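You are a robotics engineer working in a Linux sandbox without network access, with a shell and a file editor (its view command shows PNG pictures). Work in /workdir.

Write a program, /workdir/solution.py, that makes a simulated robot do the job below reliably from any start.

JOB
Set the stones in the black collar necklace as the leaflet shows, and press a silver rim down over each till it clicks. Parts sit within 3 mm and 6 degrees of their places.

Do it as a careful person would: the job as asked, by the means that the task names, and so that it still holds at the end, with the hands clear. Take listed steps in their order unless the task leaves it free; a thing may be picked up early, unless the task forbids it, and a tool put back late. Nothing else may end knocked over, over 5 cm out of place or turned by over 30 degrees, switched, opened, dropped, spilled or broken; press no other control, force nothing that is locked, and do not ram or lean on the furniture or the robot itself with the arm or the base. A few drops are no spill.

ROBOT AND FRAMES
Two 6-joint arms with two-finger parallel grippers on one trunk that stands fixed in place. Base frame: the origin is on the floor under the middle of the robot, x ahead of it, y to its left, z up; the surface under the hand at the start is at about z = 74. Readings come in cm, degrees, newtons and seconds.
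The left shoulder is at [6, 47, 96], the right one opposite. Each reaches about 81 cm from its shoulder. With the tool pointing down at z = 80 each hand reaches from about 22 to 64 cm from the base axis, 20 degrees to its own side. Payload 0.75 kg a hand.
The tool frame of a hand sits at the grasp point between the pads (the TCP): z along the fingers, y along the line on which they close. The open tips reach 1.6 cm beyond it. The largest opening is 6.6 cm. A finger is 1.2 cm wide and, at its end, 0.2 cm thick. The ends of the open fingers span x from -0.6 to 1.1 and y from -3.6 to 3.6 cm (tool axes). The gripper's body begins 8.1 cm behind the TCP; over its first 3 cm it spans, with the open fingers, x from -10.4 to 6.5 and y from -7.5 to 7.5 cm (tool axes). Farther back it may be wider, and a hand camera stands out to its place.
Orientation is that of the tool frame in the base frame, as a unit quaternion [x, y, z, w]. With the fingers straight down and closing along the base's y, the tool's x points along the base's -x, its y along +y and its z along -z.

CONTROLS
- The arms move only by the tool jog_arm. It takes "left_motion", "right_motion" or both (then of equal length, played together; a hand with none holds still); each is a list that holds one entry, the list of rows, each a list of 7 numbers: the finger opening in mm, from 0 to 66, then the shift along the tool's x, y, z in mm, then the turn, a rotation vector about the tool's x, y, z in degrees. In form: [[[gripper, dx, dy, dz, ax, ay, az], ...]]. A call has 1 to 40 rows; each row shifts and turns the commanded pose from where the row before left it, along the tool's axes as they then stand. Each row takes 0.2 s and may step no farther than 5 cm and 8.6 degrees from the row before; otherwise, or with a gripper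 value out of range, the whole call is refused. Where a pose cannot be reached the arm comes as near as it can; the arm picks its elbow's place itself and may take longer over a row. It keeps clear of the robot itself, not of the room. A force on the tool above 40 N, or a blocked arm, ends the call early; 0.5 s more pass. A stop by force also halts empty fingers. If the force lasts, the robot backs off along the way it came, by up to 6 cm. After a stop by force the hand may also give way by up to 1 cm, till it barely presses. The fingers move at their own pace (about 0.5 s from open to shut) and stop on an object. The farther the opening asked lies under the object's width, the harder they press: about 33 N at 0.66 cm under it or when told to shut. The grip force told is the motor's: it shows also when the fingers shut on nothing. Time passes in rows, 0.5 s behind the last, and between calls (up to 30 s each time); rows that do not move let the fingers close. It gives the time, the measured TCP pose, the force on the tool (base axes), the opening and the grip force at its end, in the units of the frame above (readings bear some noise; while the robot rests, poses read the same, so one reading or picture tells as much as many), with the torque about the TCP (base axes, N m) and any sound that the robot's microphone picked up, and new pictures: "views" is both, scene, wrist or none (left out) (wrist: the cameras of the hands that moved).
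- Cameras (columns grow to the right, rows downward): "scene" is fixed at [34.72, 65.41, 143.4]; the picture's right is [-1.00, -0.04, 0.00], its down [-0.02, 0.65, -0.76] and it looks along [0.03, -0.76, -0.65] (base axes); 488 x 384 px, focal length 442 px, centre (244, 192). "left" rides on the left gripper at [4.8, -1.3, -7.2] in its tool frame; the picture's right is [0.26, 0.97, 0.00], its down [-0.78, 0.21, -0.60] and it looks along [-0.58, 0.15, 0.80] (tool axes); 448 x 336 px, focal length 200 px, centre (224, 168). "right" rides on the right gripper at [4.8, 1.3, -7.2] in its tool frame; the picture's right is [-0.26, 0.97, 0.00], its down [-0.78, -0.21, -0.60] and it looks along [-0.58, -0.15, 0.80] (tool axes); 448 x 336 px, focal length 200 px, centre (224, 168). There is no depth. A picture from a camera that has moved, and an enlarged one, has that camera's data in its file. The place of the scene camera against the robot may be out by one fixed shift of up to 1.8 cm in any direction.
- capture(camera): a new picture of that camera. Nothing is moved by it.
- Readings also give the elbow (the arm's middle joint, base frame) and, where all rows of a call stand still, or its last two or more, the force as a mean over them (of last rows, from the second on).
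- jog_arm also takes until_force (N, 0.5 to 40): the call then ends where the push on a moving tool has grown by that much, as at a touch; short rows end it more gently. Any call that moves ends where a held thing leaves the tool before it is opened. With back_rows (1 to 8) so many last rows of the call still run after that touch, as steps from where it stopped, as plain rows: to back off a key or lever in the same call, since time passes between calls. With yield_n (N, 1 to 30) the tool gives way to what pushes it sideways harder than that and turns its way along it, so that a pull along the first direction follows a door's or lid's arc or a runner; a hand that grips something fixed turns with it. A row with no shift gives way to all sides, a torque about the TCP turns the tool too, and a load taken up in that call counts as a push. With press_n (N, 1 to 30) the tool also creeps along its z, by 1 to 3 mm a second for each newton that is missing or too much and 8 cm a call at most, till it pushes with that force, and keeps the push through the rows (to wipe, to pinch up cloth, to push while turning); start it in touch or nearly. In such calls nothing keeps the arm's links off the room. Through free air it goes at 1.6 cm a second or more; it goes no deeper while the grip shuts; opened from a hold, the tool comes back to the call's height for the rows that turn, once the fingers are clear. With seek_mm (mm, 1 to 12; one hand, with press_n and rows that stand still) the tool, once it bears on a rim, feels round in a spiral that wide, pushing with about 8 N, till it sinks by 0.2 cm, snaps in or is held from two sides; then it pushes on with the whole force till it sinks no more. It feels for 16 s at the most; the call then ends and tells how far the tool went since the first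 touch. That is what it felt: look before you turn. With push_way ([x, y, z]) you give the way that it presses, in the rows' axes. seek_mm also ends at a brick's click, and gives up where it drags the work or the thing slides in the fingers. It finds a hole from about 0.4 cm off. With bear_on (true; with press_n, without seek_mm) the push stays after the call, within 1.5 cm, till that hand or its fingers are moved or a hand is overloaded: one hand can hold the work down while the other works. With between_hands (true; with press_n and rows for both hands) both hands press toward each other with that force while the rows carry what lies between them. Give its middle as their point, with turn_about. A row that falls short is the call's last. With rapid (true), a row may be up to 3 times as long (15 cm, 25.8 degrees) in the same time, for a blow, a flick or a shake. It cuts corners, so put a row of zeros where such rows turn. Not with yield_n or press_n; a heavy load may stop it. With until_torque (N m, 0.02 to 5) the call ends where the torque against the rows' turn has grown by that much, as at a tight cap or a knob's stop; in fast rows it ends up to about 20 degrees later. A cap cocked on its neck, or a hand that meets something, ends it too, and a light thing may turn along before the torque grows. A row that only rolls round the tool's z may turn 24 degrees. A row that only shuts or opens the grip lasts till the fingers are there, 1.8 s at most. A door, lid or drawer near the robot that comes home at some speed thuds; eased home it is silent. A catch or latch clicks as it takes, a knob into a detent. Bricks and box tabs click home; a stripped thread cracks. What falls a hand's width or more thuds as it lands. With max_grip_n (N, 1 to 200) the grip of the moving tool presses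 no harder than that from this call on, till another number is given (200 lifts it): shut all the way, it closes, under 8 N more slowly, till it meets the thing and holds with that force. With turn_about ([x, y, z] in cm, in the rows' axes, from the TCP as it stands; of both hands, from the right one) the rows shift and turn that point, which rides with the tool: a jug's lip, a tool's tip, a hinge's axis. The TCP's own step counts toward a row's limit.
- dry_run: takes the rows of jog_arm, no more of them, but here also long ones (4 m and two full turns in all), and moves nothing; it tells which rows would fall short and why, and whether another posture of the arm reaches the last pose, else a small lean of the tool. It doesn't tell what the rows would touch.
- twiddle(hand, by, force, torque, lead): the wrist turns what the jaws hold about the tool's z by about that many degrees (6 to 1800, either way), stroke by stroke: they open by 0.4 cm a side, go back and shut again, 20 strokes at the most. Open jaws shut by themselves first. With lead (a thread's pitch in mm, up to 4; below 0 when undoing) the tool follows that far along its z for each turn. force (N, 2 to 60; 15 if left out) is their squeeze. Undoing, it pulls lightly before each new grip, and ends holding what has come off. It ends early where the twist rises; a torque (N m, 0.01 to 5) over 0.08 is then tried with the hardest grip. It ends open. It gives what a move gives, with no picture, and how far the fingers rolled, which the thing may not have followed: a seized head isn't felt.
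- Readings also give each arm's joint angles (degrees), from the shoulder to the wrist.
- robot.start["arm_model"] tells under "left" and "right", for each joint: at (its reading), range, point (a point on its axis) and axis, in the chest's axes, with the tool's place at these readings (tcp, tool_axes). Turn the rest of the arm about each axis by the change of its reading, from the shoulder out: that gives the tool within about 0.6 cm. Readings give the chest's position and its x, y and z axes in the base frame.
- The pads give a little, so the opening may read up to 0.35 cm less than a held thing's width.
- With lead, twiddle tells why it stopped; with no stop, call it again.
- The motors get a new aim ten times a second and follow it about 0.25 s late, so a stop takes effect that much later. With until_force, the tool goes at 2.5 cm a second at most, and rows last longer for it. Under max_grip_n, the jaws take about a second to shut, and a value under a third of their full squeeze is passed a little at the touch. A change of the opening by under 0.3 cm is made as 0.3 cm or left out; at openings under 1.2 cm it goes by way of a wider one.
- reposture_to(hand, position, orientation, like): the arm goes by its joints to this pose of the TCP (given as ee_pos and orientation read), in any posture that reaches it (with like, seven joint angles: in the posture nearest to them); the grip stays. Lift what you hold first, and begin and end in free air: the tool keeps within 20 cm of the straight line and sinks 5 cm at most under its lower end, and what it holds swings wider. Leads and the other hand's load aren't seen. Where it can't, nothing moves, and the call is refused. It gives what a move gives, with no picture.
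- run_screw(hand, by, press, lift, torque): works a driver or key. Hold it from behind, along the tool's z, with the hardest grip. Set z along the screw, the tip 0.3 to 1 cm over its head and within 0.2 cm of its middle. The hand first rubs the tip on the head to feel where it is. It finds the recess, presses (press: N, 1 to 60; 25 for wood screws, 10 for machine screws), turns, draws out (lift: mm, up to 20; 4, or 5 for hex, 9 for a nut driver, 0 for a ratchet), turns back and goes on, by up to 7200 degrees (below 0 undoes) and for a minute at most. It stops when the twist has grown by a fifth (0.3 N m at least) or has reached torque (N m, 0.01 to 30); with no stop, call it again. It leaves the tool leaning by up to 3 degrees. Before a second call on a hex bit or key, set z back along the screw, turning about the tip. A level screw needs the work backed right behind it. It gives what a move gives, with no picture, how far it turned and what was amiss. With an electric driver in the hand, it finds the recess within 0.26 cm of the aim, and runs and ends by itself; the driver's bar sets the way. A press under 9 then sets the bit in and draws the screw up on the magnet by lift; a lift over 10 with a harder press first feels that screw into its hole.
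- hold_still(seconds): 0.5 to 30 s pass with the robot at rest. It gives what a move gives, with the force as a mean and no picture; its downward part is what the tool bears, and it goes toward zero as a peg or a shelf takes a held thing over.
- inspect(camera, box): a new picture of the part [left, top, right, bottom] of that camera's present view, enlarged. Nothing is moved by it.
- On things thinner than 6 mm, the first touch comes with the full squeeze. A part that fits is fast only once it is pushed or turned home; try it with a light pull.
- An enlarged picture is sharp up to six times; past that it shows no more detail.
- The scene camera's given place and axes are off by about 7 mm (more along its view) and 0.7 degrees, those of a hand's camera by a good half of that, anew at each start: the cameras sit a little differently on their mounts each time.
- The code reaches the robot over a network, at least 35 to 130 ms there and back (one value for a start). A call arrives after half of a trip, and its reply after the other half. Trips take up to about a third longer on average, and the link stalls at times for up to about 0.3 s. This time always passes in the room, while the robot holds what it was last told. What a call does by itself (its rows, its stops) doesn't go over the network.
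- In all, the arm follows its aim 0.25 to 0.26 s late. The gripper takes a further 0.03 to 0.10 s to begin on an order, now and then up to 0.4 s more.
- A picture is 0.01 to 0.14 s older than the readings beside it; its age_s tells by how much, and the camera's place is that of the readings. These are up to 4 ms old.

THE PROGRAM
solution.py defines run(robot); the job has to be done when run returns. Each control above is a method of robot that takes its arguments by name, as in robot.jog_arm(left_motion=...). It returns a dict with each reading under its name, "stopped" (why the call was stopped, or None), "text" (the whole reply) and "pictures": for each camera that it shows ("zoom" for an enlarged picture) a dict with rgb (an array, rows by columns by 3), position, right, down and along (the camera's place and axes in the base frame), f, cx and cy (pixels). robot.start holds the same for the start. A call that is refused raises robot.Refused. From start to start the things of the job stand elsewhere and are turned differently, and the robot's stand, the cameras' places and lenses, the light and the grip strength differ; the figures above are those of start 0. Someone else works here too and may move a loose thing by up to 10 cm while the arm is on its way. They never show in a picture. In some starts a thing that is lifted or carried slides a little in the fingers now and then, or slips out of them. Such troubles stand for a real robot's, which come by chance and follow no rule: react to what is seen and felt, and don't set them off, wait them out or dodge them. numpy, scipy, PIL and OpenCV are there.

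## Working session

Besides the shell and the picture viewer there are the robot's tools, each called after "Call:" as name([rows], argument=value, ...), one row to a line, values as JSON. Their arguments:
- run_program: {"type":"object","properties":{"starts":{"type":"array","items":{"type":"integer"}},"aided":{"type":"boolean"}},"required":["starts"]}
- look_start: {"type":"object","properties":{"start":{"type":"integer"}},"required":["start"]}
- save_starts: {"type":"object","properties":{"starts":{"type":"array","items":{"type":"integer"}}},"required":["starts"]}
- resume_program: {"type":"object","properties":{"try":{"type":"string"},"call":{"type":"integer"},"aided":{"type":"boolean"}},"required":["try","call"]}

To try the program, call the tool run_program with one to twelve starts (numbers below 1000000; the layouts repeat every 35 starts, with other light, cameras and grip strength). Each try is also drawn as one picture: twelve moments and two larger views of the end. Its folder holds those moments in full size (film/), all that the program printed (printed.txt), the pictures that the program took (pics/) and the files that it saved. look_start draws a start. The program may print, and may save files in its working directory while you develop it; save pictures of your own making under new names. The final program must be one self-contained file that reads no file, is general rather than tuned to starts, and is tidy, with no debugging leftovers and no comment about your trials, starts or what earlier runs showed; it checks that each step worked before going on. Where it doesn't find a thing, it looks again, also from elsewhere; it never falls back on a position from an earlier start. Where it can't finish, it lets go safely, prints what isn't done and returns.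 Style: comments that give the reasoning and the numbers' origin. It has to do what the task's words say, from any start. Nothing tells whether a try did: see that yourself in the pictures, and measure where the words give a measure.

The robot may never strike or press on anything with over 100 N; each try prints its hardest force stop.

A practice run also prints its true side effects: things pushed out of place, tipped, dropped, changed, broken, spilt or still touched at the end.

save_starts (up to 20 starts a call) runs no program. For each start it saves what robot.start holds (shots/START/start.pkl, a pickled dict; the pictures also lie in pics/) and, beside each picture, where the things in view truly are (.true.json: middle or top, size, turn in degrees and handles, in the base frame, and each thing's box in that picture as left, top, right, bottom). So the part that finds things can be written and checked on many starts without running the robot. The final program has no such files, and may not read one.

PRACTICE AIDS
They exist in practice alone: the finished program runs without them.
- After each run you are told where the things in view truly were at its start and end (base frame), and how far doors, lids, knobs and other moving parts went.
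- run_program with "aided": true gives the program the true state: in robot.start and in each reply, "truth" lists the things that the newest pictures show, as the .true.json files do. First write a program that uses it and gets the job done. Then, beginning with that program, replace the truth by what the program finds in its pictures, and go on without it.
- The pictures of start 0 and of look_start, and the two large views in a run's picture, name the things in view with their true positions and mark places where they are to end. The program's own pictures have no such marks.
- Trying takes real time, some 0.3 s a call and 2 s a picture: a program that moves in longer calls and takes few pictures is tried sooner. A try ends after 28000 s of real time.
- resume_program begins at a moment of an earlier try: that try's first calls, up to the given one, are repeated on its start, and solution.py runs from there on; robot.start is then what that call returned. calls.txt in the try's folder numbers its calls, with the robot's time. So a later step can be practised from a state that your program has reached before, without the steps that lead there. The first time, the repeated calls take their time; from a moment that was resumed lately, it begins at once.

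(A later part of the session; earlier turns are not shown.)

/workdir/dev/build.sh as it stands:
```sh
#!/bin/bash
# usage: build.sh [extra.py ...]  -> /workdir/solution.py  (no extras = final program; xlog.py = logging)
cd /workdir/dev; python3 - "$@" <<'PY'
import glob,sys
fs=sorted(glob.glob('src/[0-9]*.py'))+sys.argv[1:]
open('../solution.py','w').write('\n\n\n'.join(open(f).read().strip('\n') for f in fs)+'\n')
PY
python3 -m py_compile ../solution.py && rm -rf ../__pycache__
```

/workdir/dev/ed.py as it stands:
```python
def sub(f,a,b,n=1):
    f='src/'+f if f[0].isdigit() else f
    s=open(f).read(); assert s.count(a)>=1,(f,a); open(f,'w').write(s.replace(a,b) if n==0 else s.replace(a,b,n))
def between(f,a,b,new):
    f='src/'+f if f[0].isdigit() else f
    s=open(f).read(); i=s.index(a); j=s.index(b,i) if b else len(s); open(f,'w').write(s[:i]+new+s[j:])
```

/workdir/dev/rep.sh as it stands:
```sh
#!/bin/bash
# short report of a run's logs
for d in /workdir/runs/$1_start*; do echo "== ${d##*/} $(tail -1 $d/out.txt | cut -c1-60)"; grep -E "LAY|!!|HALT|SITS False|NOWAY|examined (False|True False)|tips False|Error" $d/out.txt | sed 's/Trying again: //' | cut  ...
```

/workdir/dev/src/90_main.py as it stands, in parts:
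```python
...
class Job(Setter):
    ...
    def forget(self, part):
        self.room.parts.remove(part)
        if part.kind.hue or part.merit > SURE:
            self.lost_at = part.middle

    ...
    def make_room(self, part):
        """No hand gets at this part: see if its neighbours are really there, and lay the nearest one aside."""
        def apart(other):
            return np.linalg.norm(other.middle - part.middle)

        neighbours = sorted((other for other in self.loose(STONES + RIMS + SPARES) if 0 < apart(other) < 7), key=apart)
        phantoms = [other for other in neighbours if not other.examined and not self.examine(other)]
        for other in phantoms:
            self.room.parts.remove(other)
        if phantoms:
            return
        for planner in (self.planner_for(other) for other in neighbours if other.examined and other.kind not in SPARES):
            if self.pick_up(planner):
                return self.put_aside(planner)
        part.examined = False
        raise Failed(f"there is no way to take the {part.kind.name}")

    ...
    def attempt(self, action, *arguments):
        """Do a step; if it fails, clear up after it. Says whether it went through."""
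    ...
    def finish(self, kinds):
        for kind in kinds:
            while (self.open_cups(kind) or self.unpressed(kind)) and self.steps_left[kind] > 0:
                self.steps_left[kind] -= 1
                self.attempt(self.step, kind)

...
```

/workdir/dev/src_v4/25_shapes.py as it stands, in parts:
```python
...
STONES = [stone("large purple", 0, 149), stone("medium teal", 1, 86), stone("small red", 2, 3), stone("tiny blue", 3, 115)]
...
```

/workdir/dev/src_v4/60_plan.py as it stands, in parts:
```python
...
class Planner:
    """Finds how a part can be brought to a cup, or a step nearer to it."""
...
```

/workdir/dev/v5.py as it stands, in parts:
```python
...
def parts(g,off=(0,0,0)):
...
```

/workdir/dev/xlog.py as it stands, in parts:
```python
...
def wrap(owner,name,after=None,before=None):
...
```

```bash
cd /workdir/dev; python3 - <<'E'
from ed import *
sub('90_main.py','''        for other in phantoms:
            self.room.parts.remove(other)
''','''        for other in phantoms:
            self.forget(other)
''')
E
grep -m1 STEP ../runs/029_start63/out.txt
cat > x19.py <<'E'
def go_on(job):
    real=Planner.best; n=[0]
    def best(s):
        n[0]+=1
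        return None if n[0]==1 else real(s)
    Planner.best=best
    job.finish(STONES[:1]); job.attempt(job.clear_hands)
E
n=$(grep -m1 STEP ../runs/029_start63/out.txt | awk '{print $4}'); python3 mkres.py 029_start63 $n; ./build.sh xlog.py xres.py x19.py
```

```text
 138 STEP call 70
```

Call:
resume_program(try="029_start63", call=70, aided=true)

```text
start 63: the program ran to its end; ended at 224 s after 52 calls; force stops 0; side effects: none; picture: runs/033_start63/film.png
truly, at the start (base frame, cm): large purple stone middle [42.1, 6.9, 75.8], turned -70.0 degrees; medium teal stone middle [42.2, 38.9, 74.6], turned 113.0 degrees; medium teal stone middle [43.2, 12.0, 75.7], turned 119.0 degrees; small red stone middle [42.4, 30.0, 75.7], turned -11.0 degrees; small red stone middle [52.0, 17.2, 75.7], turned 123.0 degrees; tiny blue stone middle [42.7, 20.3, 75.6], turned 169.0 degrees; tiny blue stone middle [44.8, 16.0, 75.6], turned -6.0 degrees; large silver rim middle [62.7, -27.0, 74.4], turned -22.0 degrees; medium silver rim middle [40.8, -13.8, 75.2], turned 130.0 degrees; medium silver rim middle [57.3, -19.1, 75.5], turned -112.0 degrees; small silver rim middle [58.2, -14.1, 75.5], turned -117.0 degrees; small silver rim middle [64.1, -15.9, 75.5], turned -135.0 degrees; tiny silver rim middle [40.8, -1.3, 75.1], turned 5.0 degrees; tiny silver rim middle [30.4, -21.1, 74.4], turned 75.0 degrees; black collar necklace middle [55.2, 5.0, 75.5], turned -90.0 degrees; collar stone board middle [53.5, 5.0, 74.8], turned -90.0 degrees
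truly, at the end (base frame, cm): large purple stone middle [49.1, 5.0, 76.2], turned 176.0 degrees; medium teal stone middle [42.2, 38.9, 74.6], turned 113.0 degrees; medium teal stone middle [43.2, 12.0, 75.7], turned 119.0 degrees; small red stone middle [42.4, 30.0, 75.7], turned -11.0 degrees; small red stone middle [52.0, 17.2, 75.7], turned 123.0 degrees; tiny blue stone middle [42.7, 20.3, 75.6], turned 169.0 degrees; tiny blue stone middle [44.8, 16.0, 75.6], turned -6.0 degrees; large silver rim middle [62.7, -27.0, 74.4], turned -22.0 degrees; medium silver rim middle [40.8, -13.8, 75.2], turned 130.0 degrees; medium silver rim middle [57.3, -19.1, 75.5], turned -112.0 degrees; small silver rim middle [58.2, -14.1, 75.5], turned -117.0 degrees; small silver rim middle [64.1, -15.9, 75.5], turned -135.0 degrees; tiny silver rim middle [40.8, -1.3, 75.1], turned 5.0 degrees; tiny silver rim middle [30.4, -21.1, 74.4], turned 75.0 degrees; black collar necklace middle [55.2, 5.0, 75.5], turned -90.0 degrees; collar stone board middle [53.5, 5.0, 74.8], turned -90.0 degrees
```

```bash
cd /workdir/dev; grep -v "over \|identify" ../runs/033_start63/out.txt | cut -c1-200 | head -40; ./build.sh xlog.py
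```

```text
 138 STEP call 70
 147   recognised large purple stone T1 lead 6.4
 147 examined True True large purple stone [42.7  6.9 75.6] T0 <large [42.1, 6.9, 75.8] T0>
 147 !! MAKE ROOM large purple stone [42.7  6.9 75.6] T0
 153   recognised medium yellow stone T76 lead 0.4
 153 examined False False medium yellow stone [41.9  9.7 76. ] T95 
 160   recognised medium teal stone T0 lead 6.6
 160 examined True True medium teal stone [43.8 12.  75.6] T0 <medium [43.2, 12.0, 75.7] T0>
 160 STEP call 82
 173 survey [41.87  9.73 76.01] 13 lapur 43,7 T0 minf; metea 44,12 T0 minf; tiblu 43,20 T178 m5; tiblu 45,16 T2 m6; metea 43,39 T177 m5; smred 43,30 T20 m5; meyel 47,24 T179 m8; smgre 60,29 T1 m7; tir
 173 PLAN large purple stone [42.7  6.9 75.6] T0 cup 0 left cost 2.7 slant 27 lean 27 pad [-0.   0.   1.4] open 3.8
 186   refit take #6 0.88/15.4 [-0.08  0.02  0.12] 0.2
 188   refit take #7 0.89/14.8 [-0.01  0.02 -0.03] 0.3
 194   took w -0.16 off pad [ 0.    0.   -0.11] tipgap 0.16
 197   refit lift #8 0.84/11.2 [ 0.01 -0.    0.  ] 0.4
 197   lifted #9 0.84/11.2 0.83/10.9 0.00 0 tipgap 0.14
 219    collar 0.91/24.7 [-0.02  0.08 -0.01]
 219    colour 0.22 large purple stone #17
 219   SITS False large purple stone <large [49.1, 5.0, 76.2] T0>
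 221    collar 0.88/39.1 [ 0.04 -0.   -0.  ]
 221    colour 0.06 large purple stone #18
 221   SITS True large purple stone <large [49.1, 5.0, 76.2] T0>
 224 END
```

```bash
cd /workdir/dev; cat > x19.py <<'E'
def go_on(job):
    real=Planner.best; laid=[]
    wrap(Setter,'lay_down',lambda *a: laid.append(1))
    Planner.best=lambda s: None if s.kind is STONES[0] and not laid else real(s)
    job.finish(STONES[:1]); job.attempt(job.clear_hands)
E
./build.sh xlog.py xres.py x19.py
```

```text
(no output)
```

Call:
resume_program(try="029_start63", call=70, aided=true)

```text
start 63: the program ran to its end; ended at 245 s after 63 calls; force stops 0; side effects: none; picture: runs/034_start63/film.png
truly, at the start (base frame, cm): large purple stone middle [42.1, 6.9, 75.8], turned -70.0 degrees; medium teal stone middle [42.2, 38.9, 74.6], turned 113.0 degrees; medium teal stone middle [43.2, 12.0, 75.7], turned 119.0 degrees; small red stone middle [42.4, 30.0, 75.7], turned -11.0 degrees; small red stone middle [52.0, 17.2, 75.7], turned 123.0 degrees; tiny blue stone middle [42.7, 20.3, 75.6], turned 169.0 degrees; tiny blue stone middle [44.8, 16.0, 75.6], turned -6.0 degrees; large silver rim middle [62.7, -27.0, 74.4], turned -22.0 degrees; medium silver rim middle [40.8, -13.8, 75.2], turned 130.0 degrees; medium silver rim middle [57.3, -19.1, 75.5], turned -112.0 degrees; small silver rim middle [58.2, -14.1, 75.5], turned -117.0 degrees; small silver rim middle [64.1, -15.9, 75.5], turned -135.0 degrees; tiny silver rim middle [40.8, -1.3, 75.1], turned 5.0 degrees; tiny silver rim middle [30.4, -21.1, 74.4], turned 75.0 degrees; black collar necklace middle [55.2, 5.0, 75.5], turned -90.0 degrees; collar stone board middle [53.5, 5.0, 74.8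], turned -90.0 degrees
truly, at the end (base frame, cm): large purple stone middle [49.2, 5.0, 76.2], turned 176.0 degrees; medium teal stone middle [42.2, 38.9, 74.6], turned 113.0 degrees; medium teal stone middle [33.6, 11.9, 74.6], turned 127.0 degrees; small red stone middle [52.0, 17.2, 75.7], turned 123.0 degrees; tiny blue stone middle [42.7, 20.3, 75.6], turned 169.0 degrees; tiny blue stone middle [44.8, 16.0, 75.6], turned -6.0 degrees; large silver rim middle [62.7, -27.0, 74.4], turned -22.0 degrees; medium silver rim middle [40.8, -13.8, 75.2], turned 130.0 degrees; medium silver rim middle [57.3, -19.1, 75.5], turned -112.0 degrees; small silver rim middle [58.2, -14.1, 75.5], turned -117.0 degrees; small silver rim middle [64.1, -15.9, 75.5], turned -135.0 degrees; tiny silver rim middle [40.8, -1.3, 75.1], turned 5.0 degrees; tiny silver rim middle [30.4, -21.1, 74.4], turned 75.0 degrees; black collar necklace middle [55.2, 5.0, 75.5], turned -90.0 degrees; collar stone board middle [53.5, 5.0, 74.8], turned -90.0 degrees; small green stone middle [59.0, 29.1, 75.7], turned -90.0 degrees
```

```bash
cd /workdir/dev; grep -v "over \|identify" ../runs/034_start63/out.txt | cut -c1-160 | head -40; ./build.sh xlog.py
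```

```text
 138 STEP call 70
 147   recognised large purple stone T1 lead 6.5
 147 examined True True large purple stone [42.7  6.9 75.6] T0 <large [42.1, 6.9, 75.8] T0>
 147 !! MAKE ROOM large purple stone [42.7  6.9 75.6] T0
 153   recognised medium yellow stone T76 lead 5.8
 153 examined False False medium yellow stone [41.9  9.7 76. ] T95 
 160   recognised medium teal stone T1 lead 10.0
 160 examined True True medium teal stone [43.8 12.  75.6] T0 <medium [43.2, 12.0, 75.7] T0>
 160 STEP call 82
 173 survey [41.87  9.73 76.01] 13 lapur 43,7 T0 minf; metea 44,12 T0 minf; tiblu 43,20 T1 m5; tiblu 45,16 T1 m6; metea 43,39 T177 m5; smred 43,30 T20 m5; meyel
 173 !! MAKE ROOM large purple stone [42.7  6.9 75.6] T0
 173 PLAN medium teal stone [43.8 12.  75.6] T0 cup -27 left cost 2.6 slant 27 lean 27 pad [-0.   0.   1.4] open 3.4
 186   refit take #6 0.87/13.8 [-0.11 -0.03  0.08] 0.3
 187   refit take #7 0.83/13.2 [-0.02  0.05  0.01] 0.2
 193   took w -0.16 off pad [-0.15  0.   -0.06] tipgap 0.27
 196   refit lift #8 0.88/9.5 [0.01 0.02 0.  ] 0.6
 196   lifted #9 0.89/9.5 0.90/9.7 0.00 0 tipgap 0.26
 196   LAY [34.   12.   74.35] tilt 0 lean 27 cost 14.3
 210   laid <medium [33.6, 11.9, 74.6] T0> 
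 210 STEP call 108
 210 PLAN large purple stone [42.7  6.9 75.6] T0 cup 0 left cost 2.7 slant 27 lean 27 pad [-0.   0.   1.4] open 3.8
 213   refit take #10 0.88/15.4 [-0.1   0.04  0.16] 0.2
 215   refit take #11 0.88/14.8 [-0.    0.01 -0.04] 0.3
 220   took w -0.16 off pad [ 0.03  0.   -0.11] tipgap 0.14
 224   refit lift #12 0.81/11.1 [0.01 0.   0.01] 0.3
 224   lifted #13 0.81/11.0 0.80/11.0 0.00 0 tipgap 0.12
 241    collar 0.82/24.7 [0.04 0.04 0.05]
 241    colour 0.21 large purple stone #17
 241   SITS False large purple stone <large [49.2, 5.0, 76.2] T0>
 243    collar 0.73/39.3 [ 0.02 -0.    0.04]
 243    colour 0.04 large purple stone #18
 243   SITS True large purple stone <large [49.2, 5.0, 76.2] T0>
 245 END
```

Call:
run_program(starts=[64,65,67,68,69,53,87,77,57,48,47,37], aided=true)

```text
start 64: the program ran to its end; ended at 952 s after 602 calls; force stops 0; side effects: none; picture: runs/035_start64/film.png
truly, at the start (base frame, cm): large purple stone middle [53.8, 33.8, 74.7], turned -169.0 degrees; medium teal stone middle [58.0, -17.5, 75.7], turned -163.0 degrees; medium teal stone middle [32.6, -6.9, 74.6], turned -151.0 degrees; small red stone middle [68.4, 27.8, 74.6], turned -94.0 degrees; small red stone middle [65.1, -12.2, 75.7], turned 103.0 degrees; tiny blue stone middle [28.0, 15.1, 74.5], turned 125.0 degrees; tiny blue stone middle [60.7, 20.1, 75.6], turned -30.0 degrees; large silver rim middle [63.3, -22.9, 75.5], turned 170.0 degrees; medium silver rim middle [53.5, -23.6, 75.5], turned -125.0 degrees; medium silver rim middle [43.7, -8.7, 75.5], turned 161.0 degrees; small silver rim middle [40.8, -1.2, 75.1], turned -16.0 degrees; small silver rim middle [61.9, -32.7, 74.4], turned -47.0 degrees;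 tiny silver rim middle [32.4, -13.4, 74.4], turned -40.0 degrees; tiny silver rim middle [46.9, -18.1, 75.5], turned 91.0 degrees; medium yellow stone middle [46.0, 18.8, 75.7], turned -90.0 degrees; black collar necklace middle [55.2, 0.0, 75.5], turned -90.0 degrees
truly, at the end (base frame, cm): large purple stone middle [49.1, -0.1, 76.2], turned 42.0 degrees; medium teal stone middle [50.0, -3.7, 76.1], turned -147.0 degrees; medium teal stone middle [50.0, 3.5, 76.1], turned -132.0 degrees; small red stone middle [52.1, 6.2, 76.1], turned -179.0 degrees; small red stone middle [52.1, -6.2, 76.1], turned 95.0 degrees; tiny blue stone middle [54.9, -7.6, 76.0], turned 95.0 degrees; tiny blue stone middle [54.8, 7.6, 76.0], turned -113.0 degrees; large silver rim middle [49.1, -0.1, 75.9], turned -138.0 degrees; medium silver rim middle [50.0, -3.6, 75.9], turned 21.0 degrees; medium silver rim middle [50.0, 3.5, 75.9], turned -92.0 degrees; small silver rim middle [52.1, 6.1, 75.9], turned 81.0 degrees; small silver rim middle [52.1, -6.2, 75.9], turned -10.0 degrees; tiny silver rim middle [54.8, 7.6, 75.9], turned 44.0 degrees; tiny silver rim middle [54.9, -7.6, 75.9], turned -52.0 degrees; black collar necklace middle [55.2, 0.0, 75.5], turned -90.0 degrees; collar stone board middle [53.5, 0.0, 74.8], turned -90.0 degrees

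start 65: the program ran to its end; ended at 1063 s after 704 calls; force stops 1, the hardest at 40 N; side effects: none; picture: runs/035_start65/film.png
truly, at the start (base frame, cm): large purple stone middle [52.5, 35.6, 74.7], turned -118.0 degrees; medium teal stone middle [60.3, 20.8, 75.7], turned -84.0 degrees; medium teal stone middle [43.3, 13.4, 74.6], turned 174.0 degrees; small red stone middle [60.1, 31.1, 75.7], turned -124.0 degrees; small red stone middle [68.6, 24.9, 75.7], turned 20.0 degrees; tiny blue stone middle [35.1, 13.6, 74.5], turned -143.0 degrees; tiny blue stone middle [44.0, 19.3, 74.5], turned -79.0 degrees; large silver rim middle [63.7, -13.6, 75.5], turned -71.0 degrees; medium silver rim middle [48.3, -19.7, 75.5], turned -111.0 degrees; medium silver rim middle [45.9, -14.7, 75.2], turned -101.0 degrees; small silver rim middle [46.0, -5.4, 75.2], turned -150.0 degrees; small silver rim middle [51.7, 18.6, 75.5], turned -162.0 degrees; tiny silver rim middle [42.6, 0.7, 74.4], turned -18.0 degrees; tiny silver rim middle [60.5, -32.7, 74.4], turned -13.0 degrees; medium yellow stone middle [51.0, 23.8, 75.7], turned -90.0 degrees; black collar necklace middle [60.2, 5.0, 75.5], turned -90.0 degrees
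truly, at the end (base frame, cm): large purple stone middle [54.1, 5.3, 76.2], turned -34.0 degrees; medium teal stone middle [55.1, 8.8, 76.1], turned -100.0 degrees; medium teal stone middle [54.8, 1.7, 76.1], turned 96.0 degrees; small red stone middle [57.3, 11.4, 76.1], turned -82.0 degrees; small red stone middle [56.9, -1.0, 76.1], turned 33.0 degrees; tiny blue stone middle [59.6, -2.5, 76.0], turned -175.0 degrees; tiny blue stone middle [60.1, 12.7, 76.0], turned 73.0 degrees; large silver rim middle [54.1, 5.3, 75.9], turned -82.0 degrees; medium silver rim middle [54.8, 1.7, 75.9], turned 156.0 degrees; medium silver rim middle [55.1, 8.8, 75.9], turned -33.0 degrees; small silver rim middle [56.9, -1.0, 75.9], turned 66.0 degrees; small silver rim middle [57.3, 11.4, 75.9], turned 64.0 degrees; tiny silver rim middle [60.1, 12.7, 75.9], turned -4.0 degrees; tiny silver rim middle [59.6, -2.5, 75.9], turned 80.0 degrees; medium yellow stone middle [50.9, 23.8, 75.7], turned -90.0 degrees; black collar necklace middle [60.2, 5.1, 75.5], turned -92.0 degrees

start 67: the program ran to its end; ended at 954 s after 647 calls; force stops 0; side effects: none; picture: runs/035_start67/film.png
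truly, at the start (base frame, cm): large purple stone middle [38.7, 3.0, 75.8], turned 20.0 degrees; medium teal stone middle [29.2, -26.8, 74.6], turned 121.0 degrees; medium teal stone middle [58.6, 12.4, 75.7], turned 57.0 degrees; small red stone middle [47.4, 22.4, 74.6], turned -29.0 degrees; small red stone middle [34.9, 18.9, 74.6], turned -4.0 degrees; tiny blue stone middle [27.6, -19.6, 74.5], turned -140.0 degrees; tiny blue stone middle [40.3, 14.9, 75.6], turned 123.0 degrees; large silver rim middle [36.6, -32.6, 75.5], turned 177.0 degrees; medium silver rim middle [54.6, -29.9, 75.5], turned 141.0 degrees; medium silver rim middle [54.6, -34.9, 75.5], turned -179.0 degrees; small silver rim middle [43.4, -29.2, 75.5], turned 147.0 degrees; small silver rim middle [59.2, -22.3, 75.5], turned 137.0 degrees; tiny silver rim middle [48.7, -45.4, 74.4], turned -106.0 degrees; tiny silver rim middle [37.5, -15.3, 75.5], turned -71.0 degrees; medium yellow stone middle [41.0, 8.8, 75.7], turned -90.0 degrees; black collar necklace middle [50.2, -10.0, 75.5], turned -90.0 degrees
truly, at the end (base frame, cm): large purple stone middle [44.1, -9.7, 76.2], turned 67.0 degrees; medium teal stone middle [44.8, -13.3, 76.1], turned -5.0 degrees; medium teal stone middle [45.0, -6.2, 76.1], turned 7.0 degrees; small red stone middle [47.3, -3.6, 76.1], turned -167.0 degrees; small red stone middle [46.8, -16.0, 76.1], turned 123.0 degrees; tiny blue stone middle [49.6, -17.5, 76.0], turned -27.0 degrees; tiny blue stone middle [50.1, -2.3, 76.0], turned 3.0 degrees; large silver rim middle [44.1, -9.7, 75.9], turned 66.0 degrees; medium silver rim middle [45.1, -6.2, 75.9], turned -62.0 degrees; medium silver rim middle [44.8, -13.3, 75.9], turned 59.0 degrees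; small silver rim middle [46.9, -16.0, 75.9], turned -175.0 degrees; small silver rim middle [47.3, -3.6, 75.9], turned 149.0 degrees; tiny silver rim middle [49.6, -17.5, 75.9], turned -71.0 degrees; tiny silver rim middle [50.1, -2.3, 75.9], turned 30.0 degrees; black collar necklace middle [50.2, -9.9, 75.5], turned -92.0 degrees; collar stone board middle [48.5, -10.0, 74.8], turned -90.0 degrees

start 68: the program ran to its end; ended at 1096 s after 735 calls; force stops 0; side effects: none; picture: runs/035_start68/film.png
truly, at the start (base frame, cm): large purple stone middle [45.0, 17.8, 75.8], turned -180.0 degrees; medium teal stone middle [54.2, 17.5, 75.7], turned -100.0 degrees; medium teal stone middle [34.0, 10.5, 74.6], turned -87.0 degrees; small red stone middle [50.3, 38.3, 74.6], turned -82.0 degrees; small red stone middle [36.9, 2.0, 75.7], turned -113.0 degrees; tiny blue stone middle [58.6, 18.5, 75.6], turned 33.0 degrees; tiny blue stone middle [46.8, 35.3, 74.5], turned -82.0 degrees; large silver rim middle [56.1, -20.9, 75.5], turned -159.0 degrees; medium silver rim middle [30.5, -4.7, 74.4], turned 139.0 degrees; medium silver rim middle [39.3, -20.8, 75.5], turned 178.0 degrees; small silver rim middle [42.9, -12.8, 75.5], turned 169.0 degrees; small silver rim middle [31.9, 16.6, 74.4], turned 61.0 degrees; tiny silver rim middle [53.9, -30.2, 74.4], turned 167.0 degrees; tiny silver rim middle [28.2, -11.5, 74.4], turned 87.0 degrees; black collar necklace middle [50.2, 5.0, 75.5], turned -90.0 degrees; collar stone board middle [48.5, 5.0, 74.8], turned -90.0 degrees
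truly, at the end (base frame, cm): large purple stone middle [44.2, 5.3, 76.2], turned 17.0 degrees; medium teal stone middle [45.2, 8.8, 76.1], turned -171.0 degrees; medium teal stone middle [44.9, 1.7, 76.1], turned 23.0 degrees; small red stone middle [47.5, 11.3, 76.1], turned 144.0 degrees; small red stone middle [46.9, -1.1, 76.1], turned 177.0 degrees; tiny blue stone middle [49.6, -2.5, 76.0], turned 1.0 degrees; tiny blue stone middle [50.2, 12.6, 76.0], turned 177.0 degrees; large silver rim middle [44.2, 5.2, 75.9], turned 163.0 degrees; medium silver rim middle [45.2, 8.8, 75.9], turned 105.0 degrees; medium silver rim middle [44.9, 1.6, 75.9], turned 110.0 degrees; small silver rim middle [47.0, -1.1, 75.9], turned 109.0 degrees; small silver rim middle [47.4, 11.3, 75.9], turned -162.0 degrees; tiny silver rim middle [49.6, -2.6, 75.9], turned -100.0 degrees; tiny silver rim middle [50.2, 12.6, 75.9], turned 178.0 degrees; black collar necklace middle [50.3, 5.0, 75.5], turned -92.0 degrees; collar stone board middle [48.6, 4.9, 74.8], turned -90.0 degrees

start 69: the program ran to its end; ended at 1004 s after 653 calls; force stops 0; side effects: none; picture: runs/035_start69/film.png
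truly, at the start (base frame, cm): large purple stone middle [43.6, 35.3, 74.7], turned 63.0 degrees; medium teal stone middle [49.9, -6.8, 75.7], turned 36.0 degrees; medium teal stone middle [52.5, 37.3, 74.6], turned 129.0 degrees; small red stone middle [31.7, 23.5, 74.6], turned -122.0 degrees; small red stone middle [38.6, 25.3, 74.6], turned 42.0 degrees; tiny blue stone middle [47.8, -11.2, 75.6], turned -76.0 degrees; tiny blue stone middle [44.7, 11.2, 75.6], turned -44.0 degrees; large silver rim middle [54.9, -24.0, 75.1], turned 67.0 degrees; medium silver rim middle [60.4, -21.8, 75.5], turned 12.0 degrees; medium silver rim middle [40.9, -17.7, 75.2], turned 77.0 degrees; small silver rim middle [51.2, -14.9, 75.5], turned 6.0 degrees; small silver rim middle [32.9, -2.3, 74.4], turned 123.0 degrees; tiny silver rim middle [60.3, -8.6, 75.5], turned -55.0 degrees; tiny silver rim middle [48.6, -23.8, 75.1], turned 78.0 degrees; medium yellow stone middle [46.0, 23.8, 75.7], turned -90.0 degrees; black collar necklace middle [55.2, 5.0, 75.5], turned -90.0 degrees
truly, at the end (base frame, cm): large purple stone middle [49.1, 5.1, 76.2], turned 103.0 degrees; medium teal stone middle [49.9, 1.5, 76.1], turned 48.0 degrees; medium teal stone middle [50.0, 8.7, 76.1], turned -37.0 degrees; small red stone middle [51.9, -1.1, 76.1], turned 95.0 degrees; small red stone middle [52.2, 11.2, 76.1], turned 156.0 degrees; tiny blue stone middle [54.7, -2.6, 76.0], turned -12.0 degrees; tiny blue stone middle [54.9, 12.6, 76.0], turned -149.0 degrees; large silver rim middle [49.1, 5.1, 75.9], turned -123.0 degrees; medium silver rim middle [49.9, 1.5, 75.9], turned 30.0 degrees; medium silver rim middle [50.0, 8.7, 75.9], turned 56.0 degrees; small silver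 rim middle [52.0, -1.1, 75.9], turned -35.0 degrees; small silver rim middle [52.2, 11.3, 75.9], turned -155.0 degrees; tiny silver rim middle [54.9, 12.6, 75.9], turned -104.0 degrees; tiny silver rim middle [54.7, -2.6, 75.9], turned -121.0 degrees; black collar necklace middle [55.2, 5.0, 75.5], turned -91.0 degrees; collar stone board middle [53.5, 5.0, 74.8], turned -90.0 degrees

start 53: the program ran to its end; ended at 982 s after 655 calls; force stops 0; side effects: none; picture: runs/035_start53/film.png
truly, at the start (base frame, cm): large purple stone middle [69.2, 30.9, 75.8], turned 78.0 degrees; medium teal stone middle [38.2, 29.2, 74.6], turned -136.0 degrees; medium teal stone middle [38.8, 23.5, 74.6], turned 75.0 degrees; small red stone middle [56.8, 25.8, 75.7], turned -147.0 degrees; small red stone middle [70.4, 24.7, 75.7], turned 93.0 degrees; tiny blue stone middle [51.6, 18.9, 75.6], turned 36.0 degrees; tiny blue stone middle [47.5, 8.6, 75.6], turned -144.0 degrees; large silver rim middle [40.1, 9.2, 74.4], turned -157.0 degrees; medium silver rim middle [53.0, -21.9, 75.5], turned 69.0 degrees; medium silver rim middle [37.6, 0.5, 74.4], turned -115.0 degrees; small silver rim middle [46.0, -4.0, 75.2], turned -52.0 degrees; small silver rim middle [51.9, -16.6, 75.5], turned -13.0 degrees; tiny silver rim middle [61.0, -15.0, 75.5], turned 21.0 degrees; tiny silver rim middle [58.2, -27.0, 74.4], turned -28.0 degrees; medium yellow stone middle [51.0, 23.8, 75.7], turned -90.0 degrees; black collar necklace middle [60.2, 5.0, 75.5], turned -90.0 degrees
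truly, at the end (base frame, cm): large purple stone middle [54.1, 5.1, 76.2], turned 54.0 degrees; medium teal stone middle [55.0, 8.7, 76.1], turned 109.0 degrees; medium teal stone middle [54.9, 1.5, 76.1], turned -61.0 degrees; small red stone middle [57.2, 11.3, 76.1], turned -44.0 degrees; small red stone middle [57.0, -1.1, 76.1], turned 48.0 degrees; tiny blue stone middle [60.0, 12.6, 76.0], turned -38.0 degrees; tiny blue stone middle [59.7, -2.6, 76.0], turned -129.0 degrees; large silver rim middle [54.1, 5.1, 75.9], turned 111.0 degrees; medium silver rim middle [54.9, 1.5, 75.9], turned -6.0 degrees; medium silver rim middle [55.0, 8.7, 75.9], turned -113.0 degrees; small silver rim middle [57.2, 11.2, 75.9], turned 46.0 degrees; small silver rim middle [57.0, -1.1, 75.9], turned 97.0 degrees; tiny silver rim middle [60.0, 12.6, 75.9], turned -82.0 degrees; tiny silver rim middle [59.7, -2.6, 75.9], turned -103.0 degrees; black collar necklace middle [60.2, 5.0, 75.5], turned -91.0 degrees; collar stone board middle [58.5, 5.0, 74.8], turned -90.0 degrees

start 87: the program ran to its end; ended at 1089 s after 676 calls; force stops 0; side effects: none; picture: runs/035_start87/film.png
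truly, at the start (base frame, cm): large purple stone middle [42.2, -5.6, 75.8], turned 176.0 degrees; medium teal stone middle [45.4, 21.6, 75.7], turned 141.0 degrees; medium teal stone middle [41.6, 8.6, 75.7], turned 89.0 degrees; small red stone middle [32.1, 15.9, 74.6], turned 64.0 degrees; small red stone middle [63.4, 6.4, 75.7], turned 17.0 degrees; tiny blue stone middle [52.7, 22.9, 75.6], turned 38.0 degrees; tiny blue stone middle [59.9, 6.6, 75.6], turned -127.0 degrees; large silver rim middle [35.1, -10.6, 74.4], turned 77.0 degrees; medium silver rim middle [57.7, -28.8, 75.5], turned -47.0 degrees; medium silver rim middle [51.9, -40.4, 74.4], turned 27.0 degrees; small silver rim middle [63.6, -19.4, 75.5], turned -117.0 degrees; small silver rim middle [36.5, 7.8, 74.4], turned -164.0 degrees; tiny silver rim middle [33.7, -16.9, 74.4], turned -135.0 degrees; tiny silver rim middle [44.6, -32.5, 75.5], turned -24.0 degrees; medium yellow stone middle [46.0, 13.8, 75.7], turned -90.0 degrees; black collar necklace middle [55.2, -5.0, 75.5], turned -90.0 degrees
truly, at the end (base frame, cm): large purple stone middle [49.1, -5.4, 76.2], turned -76.0 degrees; medium teal stone middle [49.8, -1.8, 76.1], turned -20.0 degrees; medium teal stone middle [50.1, -9.0, 76.1], turned 24.0 degrees; small red stone middle [51.7, 0.9, 76.1], turned -83.0 degrees; small red stone middle [52.3, -11.5, 76.1], turned 133.0 degrees; tiny blue stone middle [54.4, 2.4, 76.0], turned -85.0 degrees; tiny blue stone middle [55.2, -12.7, 76.0], turned 30.0 degrees; large silver rim middle [49.1, -5.4, 75.9], turned 169.0 degrees; medium silver rim middle [50.1, -8.9, 75.9], turned -22.0 degrees; medium silver rim middle [49.8, -1.8, 75.9], turned -173.0 degrees; small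 silver rim middle [52.3, -11.4, 75.9], turned -170.0 degrees; small silver rim middle [51.8, 0.9, 75.9], turned 168.0 degrees; tiny silver rim middle [54.4, 2.5, 75.9], turned -18.0 degrees; tiny silver rim middle [55.1, -12.7, 75.9], turned 178.0 degrees; black collar necklace middle [55.1, -5.1, 75.5], turned -87.0 degrees; collar stone board middle [53.4, -5.0, 74.8], turned -90.0 degrees

start 77: the program ran to its end; ended at 1013 s after 674 calls; force stops 0; side effects: none; picture: runs/035_start77/film.png
truly, at the start (base frame, cm): large purple stone middle [39.9, 26.5, 74.7], turned 131.0 degrees; medium teal stone middle [29.0, 13.1, 74.6], turned -25.0 degrees; medium teal stone middle [54.4, 31.9, 74.6], turned 41.0 degrees; small red stone middle [38.8, -5.2, 74.6], turned -146.0 degrees; small red stone middle [63.9, 16.7, 75.7], turned 74.0 degrees; tiny blue stone middle [63.6, 12.9, 75.6], turned -53.0 degrees; tiny blue stone middle [42.3, 7.1, 75.6], turned 173.0 degrees; large silver rim middle [32.7, -14.1, 74.4], turned -65.0 degrees; medium silver rim middle [41.6, 2.4, 75.5], turned 19.0 degrees; medium silver rim middle [58.9, -35.6, 74.4], turned -23.0 degrees; small silver rim middle [57.5, -19.1, 75.5], turned 35.0 degrees; small silver rim middle [42.4, -24.5, 75.5], turned -17.0 degrees; tiny silver rim middle [63.0, -22.8, 75.5], turned -115.0 degrees; tiny silver rim middle [34.2, 4.6, 74.4], turned -8.0 degrees; medium yellow stone middle [46.0, 18.8, 75.7], turned -90.0 degrees; black collar necklace middle [55.2, 0.0, 75.5], turned -90.0 degrees
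truly, at the end (base frame, cm): large purple stone middle [49.1, -0.3, 76.2], turned -76.0 degrees; medium teal stone middle [50.1, -3.9, 76.1], turned -45.0 degrees; medium teal stone middle [49.8, 3.3, 76.1], turned -72.0 degrees; small red stone middle [52.4, -6.4, 76.1], turned 144.0 degrees; small red stone middle [51.8, 6.0, 76.1], turned 115.0 degrees; tiny blue stone middle [54.5, 7.5, 76.0], turned -52.0 degrees; tiny blue stone middle [55.2, -7.7, 76.0], turned 167.0 degrees; large silver rim middle [49.1, -0.4, 75.9], turned 65.0 degrees; medium silver rim middle [49.8, 3.3, 75.9], turned 41.0 degrees; medium silver rim middle [50.1, -3.9, 75.9], turned 125.0 degrees; small silver rim middle [51.8, 6.0, 75.9], turned -3.0 degrees; small silver rim middle [52.4, -6.4, 75.9], turned -161.0 degrees; tiny silver rim middle [55.2, -7.7, 75.9], turned -91.0 degrees; tiny silver rim middle [54.5, 7.5, 75.9], turned -85.0 degrees; black collar necklace middle [55.2, -0.1, 75.5], turned -87.0 degrees; collar stone board middle [53.5, 0.0, 74.8], turned -90.0 degrees

start 57: the program ran to its end; ended at 1385 s after 892 calls; force stops 0; side effects: none; picture: runs/035_start57/film.png
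truly, at the start (base frame, cm): large purple stone middle [38.4, 20.6, 74.7], turned 143.0 degrees; medium teal stone middle [47.5, 31.9, 74.6], turned -22.0 degrees; medium teal stone middle [62.6, 20.1, 75.7], turned -78.0 degrees; small red stone middle [33.0, 6.6, 74.6], turned -157.0 degrees; small red stone middle [53.7, 24.8, 75.7], turned -23.0 degrees; tiny blue stone middle [41.9, 30.2, 74.5], turned 34.0 degrees; tiny blue stone middle [38.5, 13.7, 74.5], turned 18.0 degrees; large silver rim middle [41.6, -28.8, 75.0], turned 171.0 degrees; medium silver rim middle [34.1, -7.3, 74.4], turned -29.0 degrees; medium silver rim middle [53.2, -23.5, 75.5], turned 77.0 degrees; small silver rim middle [62.3, -26.7, 75.5], turned -141.0 degrees; small silver rim middle [58.2, -13.5, 75.5], turned 145.0 degrees; tiny silver rim middle [38.3, -19.4, 74.4], turned -122.0 degrees; tiny silver rim middle [48.7, -32.5, 74.4], turned 29.0 degrees; medium yellow stone middle [46.0, 18.8, 75.7], turned -90.0 degrees; black collar necklace middle [55.2, 0.0, 75.5], turned -90.0 degrees
truly, at the end (base frame, cm): large purple stone middle [49.2, -0.1, 76.2], turned -111.0 degrees; medium teal stone middle [50.0, 3.5, 76.1], turned 66.0 degrees; medium teal stone middle [50.0, -3.6, 76.1], turned -93.0 degrees; small red stone middle [52.1, -6.2, 76.1], turned -180.0 degrees; small red stone middle [52.1, 6.1, 76.1], turned -151.0 degrees; tiny blue stone middle [54.9, 7.5, 76.0], turned 168.0 degrees; tiny blue stone middle [54.9, -7.7, 76.0], turned -20.0 degrees; large silver rim middle [49.2, 0.0, 75.9], turned 2.0 degrees; medium silver rim middle [50.0, 3.5, 75.9], turned -24.0 degrees; medium silver rim middle [50.0, -3.6, 75.9], turned 32.0 degrees; small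 silver rim middle [52.2, -6.2, 75.9], turned -50.0 degrees; small silver rim middle [52.1, 6.1, 75.9], turned -180.0 degrees; tiny silver rim middle [54.9, 7.6, 75.9], turned -77.0 degrees; tiny silver rim middle [54.9, -7.6, 75.9], turned -115.0 degrees; black collar necklace middle [55.3, 0.0, 75.5], turned -90.0 degrees; collar stone board middle [53.5, 0.0, 74.8], turned -90.0 degrees

start 48: the program ran to its end; ended at 2224 s after 1304 calls; force stops 3, the hardest at 42 N; side effects: none; picture: runs/035_start48/film.png
truly, at the start (base frame, cm): large purple stone middle [52.4, 36.0, 74.7], turned 110.0 degrees; medium teal stone middle [26.0, 28.9, 74.6], turned 49.0 degrees; medium teal stone middle [47.7, -8.5, 75.7], turned -78.0 degrees; small red stone middle [63.5, 25.4, 75.7], turned -80.0 degrees; small red stone middle [48.7, 41.8, 74.6], turned -118.0 degrees; tiny blue stone middle [42.6, -13.1, 75.6], turned -53.0 degrees; tiny blue stone middle [36.3, 19.3, 74.5], turned 152.0 degrees; large silver rim middle [36.7, 0.2, 74.4], turned -18.0 degrees; medium silver rim middle [61.2, -22.9, 75.5], turned 118.0 degrees; medium silver rim middle [59.0, -8.5, 75.5], turned -90.0 degrees; small silver rim middle [35.5, -12.9, 74.4], turned -51.0 degrees; small silver rim middle [43.8, -19.0, 75.5], turned 26.0 degrees; tiny silver rim middle [55.8, -27.3, 74.4], turned -143.0 degrees; tiny silver rim middle [59.4, -13.9, 75.5], turned 77.0 degrees; medium yellow stone middle [46.0, 23.8, 75.7], turned -90.0 degrees; small green stone middle [59.0, 29.1, 75.7], turned -90.0 degrees
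truly, at the end (base frame, cm): large purple stone middle [47.8, 4.0, 76.4], turned -150.0 degrees; medium teal stone middle [48.9, 7.6, 76.5], turned -171.0 degrees; medium teal stone middle [48.5, 0.3, 76.2], turned -17.0 degrees; small red stone middle [50.6, -2.4, 76.2], turned -126.0 degrees; small red stone middle [53.4, 8.0, 76.2], turned -45.0 degrees; tiny blue stone middle [53.2, -3.9, 76.2], turned 73.0 degrees; tiny blue stone middle [54.0, 11.3, 76.7], turned 85.0 degrees; large silver rim middle [47.9, 4.0, 76.1], turned 56.0 degrees; medium silver rim middle [48.5, 0.4, 76.0], turned 127.0 degrees; medium silver rim middle [48.9, 7.5, 76.3], turned -35.0 degrees; small silver rim middle [47.2, 69.1, 74.4], turned -135.0 degrees; small silver rim middle [50.5, -2.3, 76.0], turned -170.0 degrees; tiny silver rim middle [55.8, -27.3, 74.4], turned -143.0 degrees; tiny silver rim middle [29.8, 0.6, 74.4], turned -178.0 degrees; black collar necklace middle [54.0, 3.7, 75.9], turned -93.0 degrees; collar stone board middle [53.5, 5.0, 74.8], turned -90.0 degrees
abort

start 47: the program ran to its end; ended at 1176 s after 760 calls; force stops 0; side effects: none; picture: runs/035_start47/film.png
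truly, at the start (base frame, cm): large purple stone middle [55.2, 15.7, 75.8], turned 96.0 degrees; medium teal stone middle [42.0, -7.9, 75.7], turned 142.0 degrees; medium teal stone middle [60.0, 12.3, 75.7], turned 25.0 degrees; small red stone middle [63.5, 16.3, 75.7], turned 10.0 degrees; small red stone middle [28.4, 13.6, 74.6], turned 108.0 degrees; tiny blue stone middle [39.3, 8.3, 74.5], turned -61.0 degrees; tiny blue stone middle [42.6, 32.6, 74.5], turned -79.0 degrees; large silver rim middle [44.2, -20.3, 75.5], turned 27.0 degrees; medium silver rim middle [47.7, -28.5, 75.3], turned -8.0 degrees; medium silver rim middle [63.3, -23.3, 75.5], turned -70.0 degrees; small silver rim middle [36.0, -15.2, 74.4], turned 0.0 degrees; small silver rim middle [40.9, 3.5, 75.2], turned -128.0 degrees; tiny silver rim middle [45.8, -14.6, 75.5], turned -157.0 degrees; tiny silver rim middle [39.0, -3.6, 74.4], turned -133.0 degrees; medium yellow stone middle [46.0, 18.8, 75.7], turned -90.0 degrees; small green stone middle [59.0, 24.1, 75.7], turned -90.0 degrees
truly, at the end (base frame, cm): large purple stone middle [49.0, -0.3, 76.2], turned 121.0 degrees; medium teal stone middle [50.1, -3.9, 76.1], turned -171.0 degrees; medium teal stone middle [49.8, 3.3, 76.1], turned -1.0 degrees; small red stone middle [51.8, 6.0, 76.1], turned 24.0 degrees; small red stone middle [52.3, -6.4, 76.1], turned -11.0 degrees; tiny blue stone middle [55.1, -7.7, 76.0], turned 98.0 degrees; tiny blue stone middle [54.5, 7.5, 76.0], turned 51.0 degrees; large silver rim middle [49.1, -0.3, 75.9], turned 151.0 degrees; medium silver rim middle [50.1, -3.9, 75.9], turned 162.0 degrees; medium silver rim middle [49.8, 3.3, 75.9], turned 24.0 degrees; small silver rim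 middle [52.3, -6.4, 75.9], turned -95.0 degrees; small silver rim middle [51.8, 6.0, 75.9], turned -35.0 degrees; tiny silver rim middle [54.5, 7.5, 75.9], turned -174.0 degrees; tiny silver rim middle [55.1, -7.7, 75.9], turned 142.0 degrees; black collar necklace middle [55.2, -0.1, 75.5], turned -88.0 degrees; collar stone board middle [53.5, 0.0, 74.8], turned -90.0 degrees

start 37: the program ran to its end; ended at 1209 s after 772 calls; force stops 0; side effects: none; picture: runs/035_start37/film.png
truly, at the start (base frame, cm): large purple stone middle [54.3, 24.0, 75.8], turned -14.0 degrees; medium teal stone middle [48.5, 30.5, 74.6], turned 127.0 degrees; medium teal stone middle [40.8, 18.8, 75.2], turned -20.0 degrees; small red stone middle [43.9, 6.3, 75.7], turned 59.0 degrees; small red stone middle [55.9, 33.9, 74.6], turned -75.0 degrees; tiny blue stone middle [39.5, 26.9, 74.5], turned 83.0 degrees; tiny blue stone middle [60.1, 20.5, 75.6], turned 20.0 degrees; large silver rim middle [35.0, -6.2, 74.4], turned 138.0 degrees; medium silver rim middle [60.5, -25.9, 75.5], turned -30.0 degrees; medium silver rim middle [62.3, -16.0, 75.5], turned -36.0 degrees; small silver rim middle [42.5, -0.2, 75.5], turned 180.0 degrees; small silver rim middle [37.3, 9.9, 74.4], turned -67.0 degrees; tiny silver rim middle [57.6, 12.4, 75.5], turned 36.0 degrees; tiny silver rim middle [46.9, -21.5, 75.5], turned -84.0 degrees; medium yellow stone middle [46.0, 18.8, 75.7], turned -90.0 degrees; small green stone middle [59.0, 24.1, 75.7], turned -90.0 degrees
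truly, at the end (base frame, cm): large purple stone middle [49.1, -0.3, 76.2], turned -106.0 degrees; medium teal stone middle [49.9, 3.3, 76.1], turned 95.0 degrees; medium teal stone middle [50.1, -3.9, 76.1], turned 104.0 degrees; small red stone middle [52.3, -6.4, 76.1], turned 1.0 degrees; small red stone middle [51.8, 6.0, 76.1], turned -165.0 degrees; tiny blue stone middle [54.5, 7.5, 76.0], turned -40.0 degrees; tiny blue stone middle [55.1, -7.7, 76.0], turned 168.0 degrees; large silver rim middle [49.1, -0.3, 75.9], turned 162.0 degrees; medium silver rim middle [50.1, -3.9, 75.9], turned 2.0 degrees; medium silver rim middle [49.8, 3.3, 75.9], turned -36.0 degrees; small silver rim middle [52.3, -6.4, 75.9], turned -115.0 degrees; small silver rim middle [51.9, 6.0, 75.9], turned -146.0 degrees; tiny silver rim middle [54.5, 7.5, 75.9], turned 125.0 degrees; tiny silver rim middle [55.1, -7.7, 75.9], turned 125.0 degrees; black collar necklace middle [55.2, -0.1, 75.5], turned -88.0 degrees; collar stone board middle [53.5, 0.0, 74.8], turned -90.0 degrees
```

```bash
cd /workdir/dev; cp -r src src_v5; ./rep.sh 035 170 | grep -v "LAY.*tilt 0"
```

```text
== 035_start37 1209 END
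 142   SITS False large purple stone <large [49.1, 0.0, 76.2] T0>
 168   LAY [52.   22.   76.16] tilt 93 lean -49 cost 29.9
 284   HALT stopped in row 6 (left hand): the held thing left the tool; the commanded pose is now the  [-2.6  1.5 -1.3] heard None [40.16 19.11 81.13]
 284 !! stopped in row 6 (left hand): the held thing left the tool; the commanded pose is now the measured one.
 324   SITS False medium teal stone <medium [50.0, -3.6, 76.1] T0>
 341 !! the small red stone isn't where it was.
 351 examined False False small red stone [55.2 34.7 74.6] T0 
 513   LAY [34.   18.   74.78] tilt 97 lean -53 cost 33.8
 614   SITS False tiny blue stone <tiny [54.9, 7.6, 76.0] T0>
1057   SITS False tiny rim <tiny [54.8, 7.3, 76.2] T9>
1059   SITS False tiny rim <tiny [54.8, 7.3, 76.2] T9>
1059 !! the tiny rim doesn't sit right.
== 035_start47 1176 END
 200 examined False False medium teal stone [59.9 12.  75.6] T12 
 437   LAY [34.   18.   74.74] tilt 93 lean -46 cost 29.6
 482   LAY [28.    0.   74.54] tilt 10 lean -43 cost 16.3
 944   LAY [ 36.   -18.    75.14] tilt 93 lean -51 cost 29.6
== 035_start48 2224 ABORT
 845   HALT stopped in row 3 (left hand): the force on the tool passed its limit at 40 N (the readings [-0.2  0.4  2.7] heard None [51.62 10.67 77.52]
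 849   press tips False 3:z-0.27,xy0.08,F8/6 10:z-0.32,xy0.14,F8/14 16:z-0.31,xy0.19,F4/20 21:z-0.33,xy0.22,F5/25 25:z-0.33,xy0.24,F11/30 
 849 !! the small rim didn't click.
 867   HALT stopped in row 3 (left hand): the force on the tool passed its limit at 41 N (the readings [-1.3  1.1  0.3] heard None [51.47 10.45 77.38]
 871   press tips False 3:z-0.11,xy0.11,F14/6 10:z-0.38,xy0.26,F8/14 16:z-0.39,xy0.28,F16/23 21:z-0.47,xy0.29,F12/28 25:z-0.39,xy0.34,F8/32 29:z-0.53,xy0.41,F18/34 
 871 !! the collar isn't where it was.
 894   HALT stopped in row 5 (left hand): the force on the tool passed its limit at 42 N (the readings [-0.7  0.4  2.8] heard None [51.74 10.75 77.71]
 898   press tips False 3:z-0.19,xy0.13,F4/6 10:z-0.31,xy0.19,F3/14 16:z-0.33,xy0.26,F16/22 21:z-0.36,xy0.40,F20/25 25:z-0.35,xy0.52,F18/30 
 898   SITS False small rim 
 900   SITS False small rim 
 900 !! the small rim doesn't sit right.
 909 examined True False tiny rim [51.8 10.2 76.3] T2 
 919 examined True False tiny rim [ 41.5 -18.2  76.3] T59 
 933 examined True False tiny rim [ 60.3 -23.5  76.2] T86 
 947 examined True False tiny rim [52.4  9.5 77. ] T178 
 958 examined False False tiny rim [51.9 10.1 75.8] T177 
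 968 examined True False tiny rim [ 43.  -19.   76.3] T116 <small [43.8, -19.0, 75.5] T0>
 981 examined False False small rim [ 44.  -19.5  75.5] T0 <small [43.8, -19.0, 75.5] T0>
 992 examined True False tiny rim [ 59.6 -14.5  75.5] T0 <tiny [59.3, -13.9, 75.5] T0>
1019 examined True False tiny rim [ 62.7 -23.4  75.1] T63 
1027 examined False False large rim [ 63.4 -21.9  76.5] T137 
1036 examined False False large rim [ 41.1 -22.5  76.7] T115 
1303 examined True False medium rim [ 42.6 -21.2  76.5] T120 
1313 examined True False medium rim [ 44.2 -21.8  76.5] T121 
1327 examined False False medium rim [ 44.2 -21.8  76.5] T121 
1338 examined True False tiny rim [51.2  9.8 75.1] T137 
1346 examined True False medium rim [49.1  7.  75.9] T47 <medium [48.9, 7.5, 76.3] T3>
1369 examined False False large rim [51.4  5.6 77. ] T91 
1377 examined True False tiny rim [54.5 11.  76.1] T179 
1565 examined True False medium rim [51.   6.6 76.9] T58 <medium [48.9, 7.5, 76.3] T3>
1596 examined True False large rim [ 51.4 -24.1  76.7] T91 
1605 examined False False medium rim [57.  -1.4 76.8] T87 
1615 examined True False medium rim [49.3  6.6 77. ] T4 <medium [48.9, 7.5, 76.3] T3>
1668 examined True False tiny rim [54.5 10.8 76.1] T178 
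1680 examined True False tiny rim [54.5 10.9 76.2] T177 
1696 examined False False tiny rim [54.6  9.1 76.6] T47 
1706 examined False False large rim [ 51.4 -24.1  76.7] T91 
1885   SITS False tiny blue stone 
1887   SITS False tiny blue stone 
1887 !! the tiny blue stone doesn't sit right.
1890 examined False False tiny blue stone [54.3 10.9 76. ] T0 
1910 !! MAKE ROOM tiny blue stone [42.3 -4.3 75.8] T90
1910 !! there is no way to take the tiny blue stone.
1918 !! MAKE ROOM tiny blue stone [42.3 -4.3 75.8] T91
1918 !! there is no way to take the tiny blue stone.
1926 !! MAKE ROOM tiny blue stone [42.3 -4.3 75.8] T90
1926 !! there is no way to take the tiny blue stone.
1934 !! MAKE ROOM tiny blue stone [42.3 -4.3 75.8] T90
1934 !! there is no way to take the tiny blue stone.
2120   LAY [30.    0.   74.61] tilt 20 lean -47 cost 19.4
2173   SITS False tiny blue stone <tiny [54.0, 11.3, 76.7] T3>
== 035_start53  982 END
== 035_start57 1385 END
 159   SITS False large purple stone <large [49.1, 0.0, 76.2] T0>
 237   SITS False medium teal stone <medium [50.0, -3.6, 76.1] T0>
 396   LAY [34.   16.   74.75] tilt 93 lean -52 cost 30.0
 660   SITS False tiny blue stone <tiny [55.1, 7.6, 76.1] T178>
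 661   SITS False tiny blue stone <tiny [55.1, 7.6, 76.1] T178>
 661 !! the tiny blue stone doesn't sit right.
 683 !! what the fingers hold isn't as wide as the tiny blue stone.
 709 !! what the fingers hold isn't as wide as the tiny blue stone.
 734 !! what the fingers hold isn't as wide as the tiny blue stone.
 745 examined True False tiny blue stone [55.8  7.5 76.5] T141 <tiny [55.1, 7.5, 76.0] T167>
 770 !! what the fingers hold isn't as wide as the tiny blue stone.
 990   LAY [34.   16.   74.76] tilt 97 lean -55 cost 34.3
1035   LAY [34.   16.   74.55] tilt 10 lean -52 cost 15.3
== 035_start64  951 END
 207   SITS False large purple stone <large [49.1, 0.0, 76.2] T0>
== 035_start65 1063 END
 492   HALT stopped in row 5 (left hand): the force on the tool passed its limit at 40 N (the readings [ 6.2 -4.5  0.4] heard None [54.4   5.84 77.96]
 496   press tips False 3:z-0.05,xy0.07,F12/7 10:z-0.26,xy0.22,F8/14 16:z-0.26,xy0.29,F17/20 <large [53.5, 4.9, 76.3] T14>
 496   SITS False large rim <large [53.5, 4.9, 76.3] T14>
 498   SITS False large rim <large [53.5, 4.9, 76.3] T14>
 498 !! the large rim doesn't sit right.
== 035_start67  954 END
 896   SITS False tiny rim <tiny [49.5, -17.5, 75.9] T0>
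== 035_start68 1095 END
 225   LAY [42.   16.   76.17] tilt 97 lean -54 cost 34.1
 484   LAY [42.   16.   75.86] tilt 93 lean -52 cost 30.0
== 035_start69 1004 END
== 035_start77 1013 END
 277   LAY [ 48.  -18.   75.9] tilt 93 lean -52 cost 29.6
== 035_start87 1089 END
 838 !! MAKE ROOM small rim [ 64.3 -19.3  75.5] T0
 846 examined False False large rim [ 65.5 -22.2  76.7] T115 
 960 examined True False tiny rim [ 45.3 -32.4  75.5] T0 <tiny [44.6, -32.5, 75.5] T0>
```

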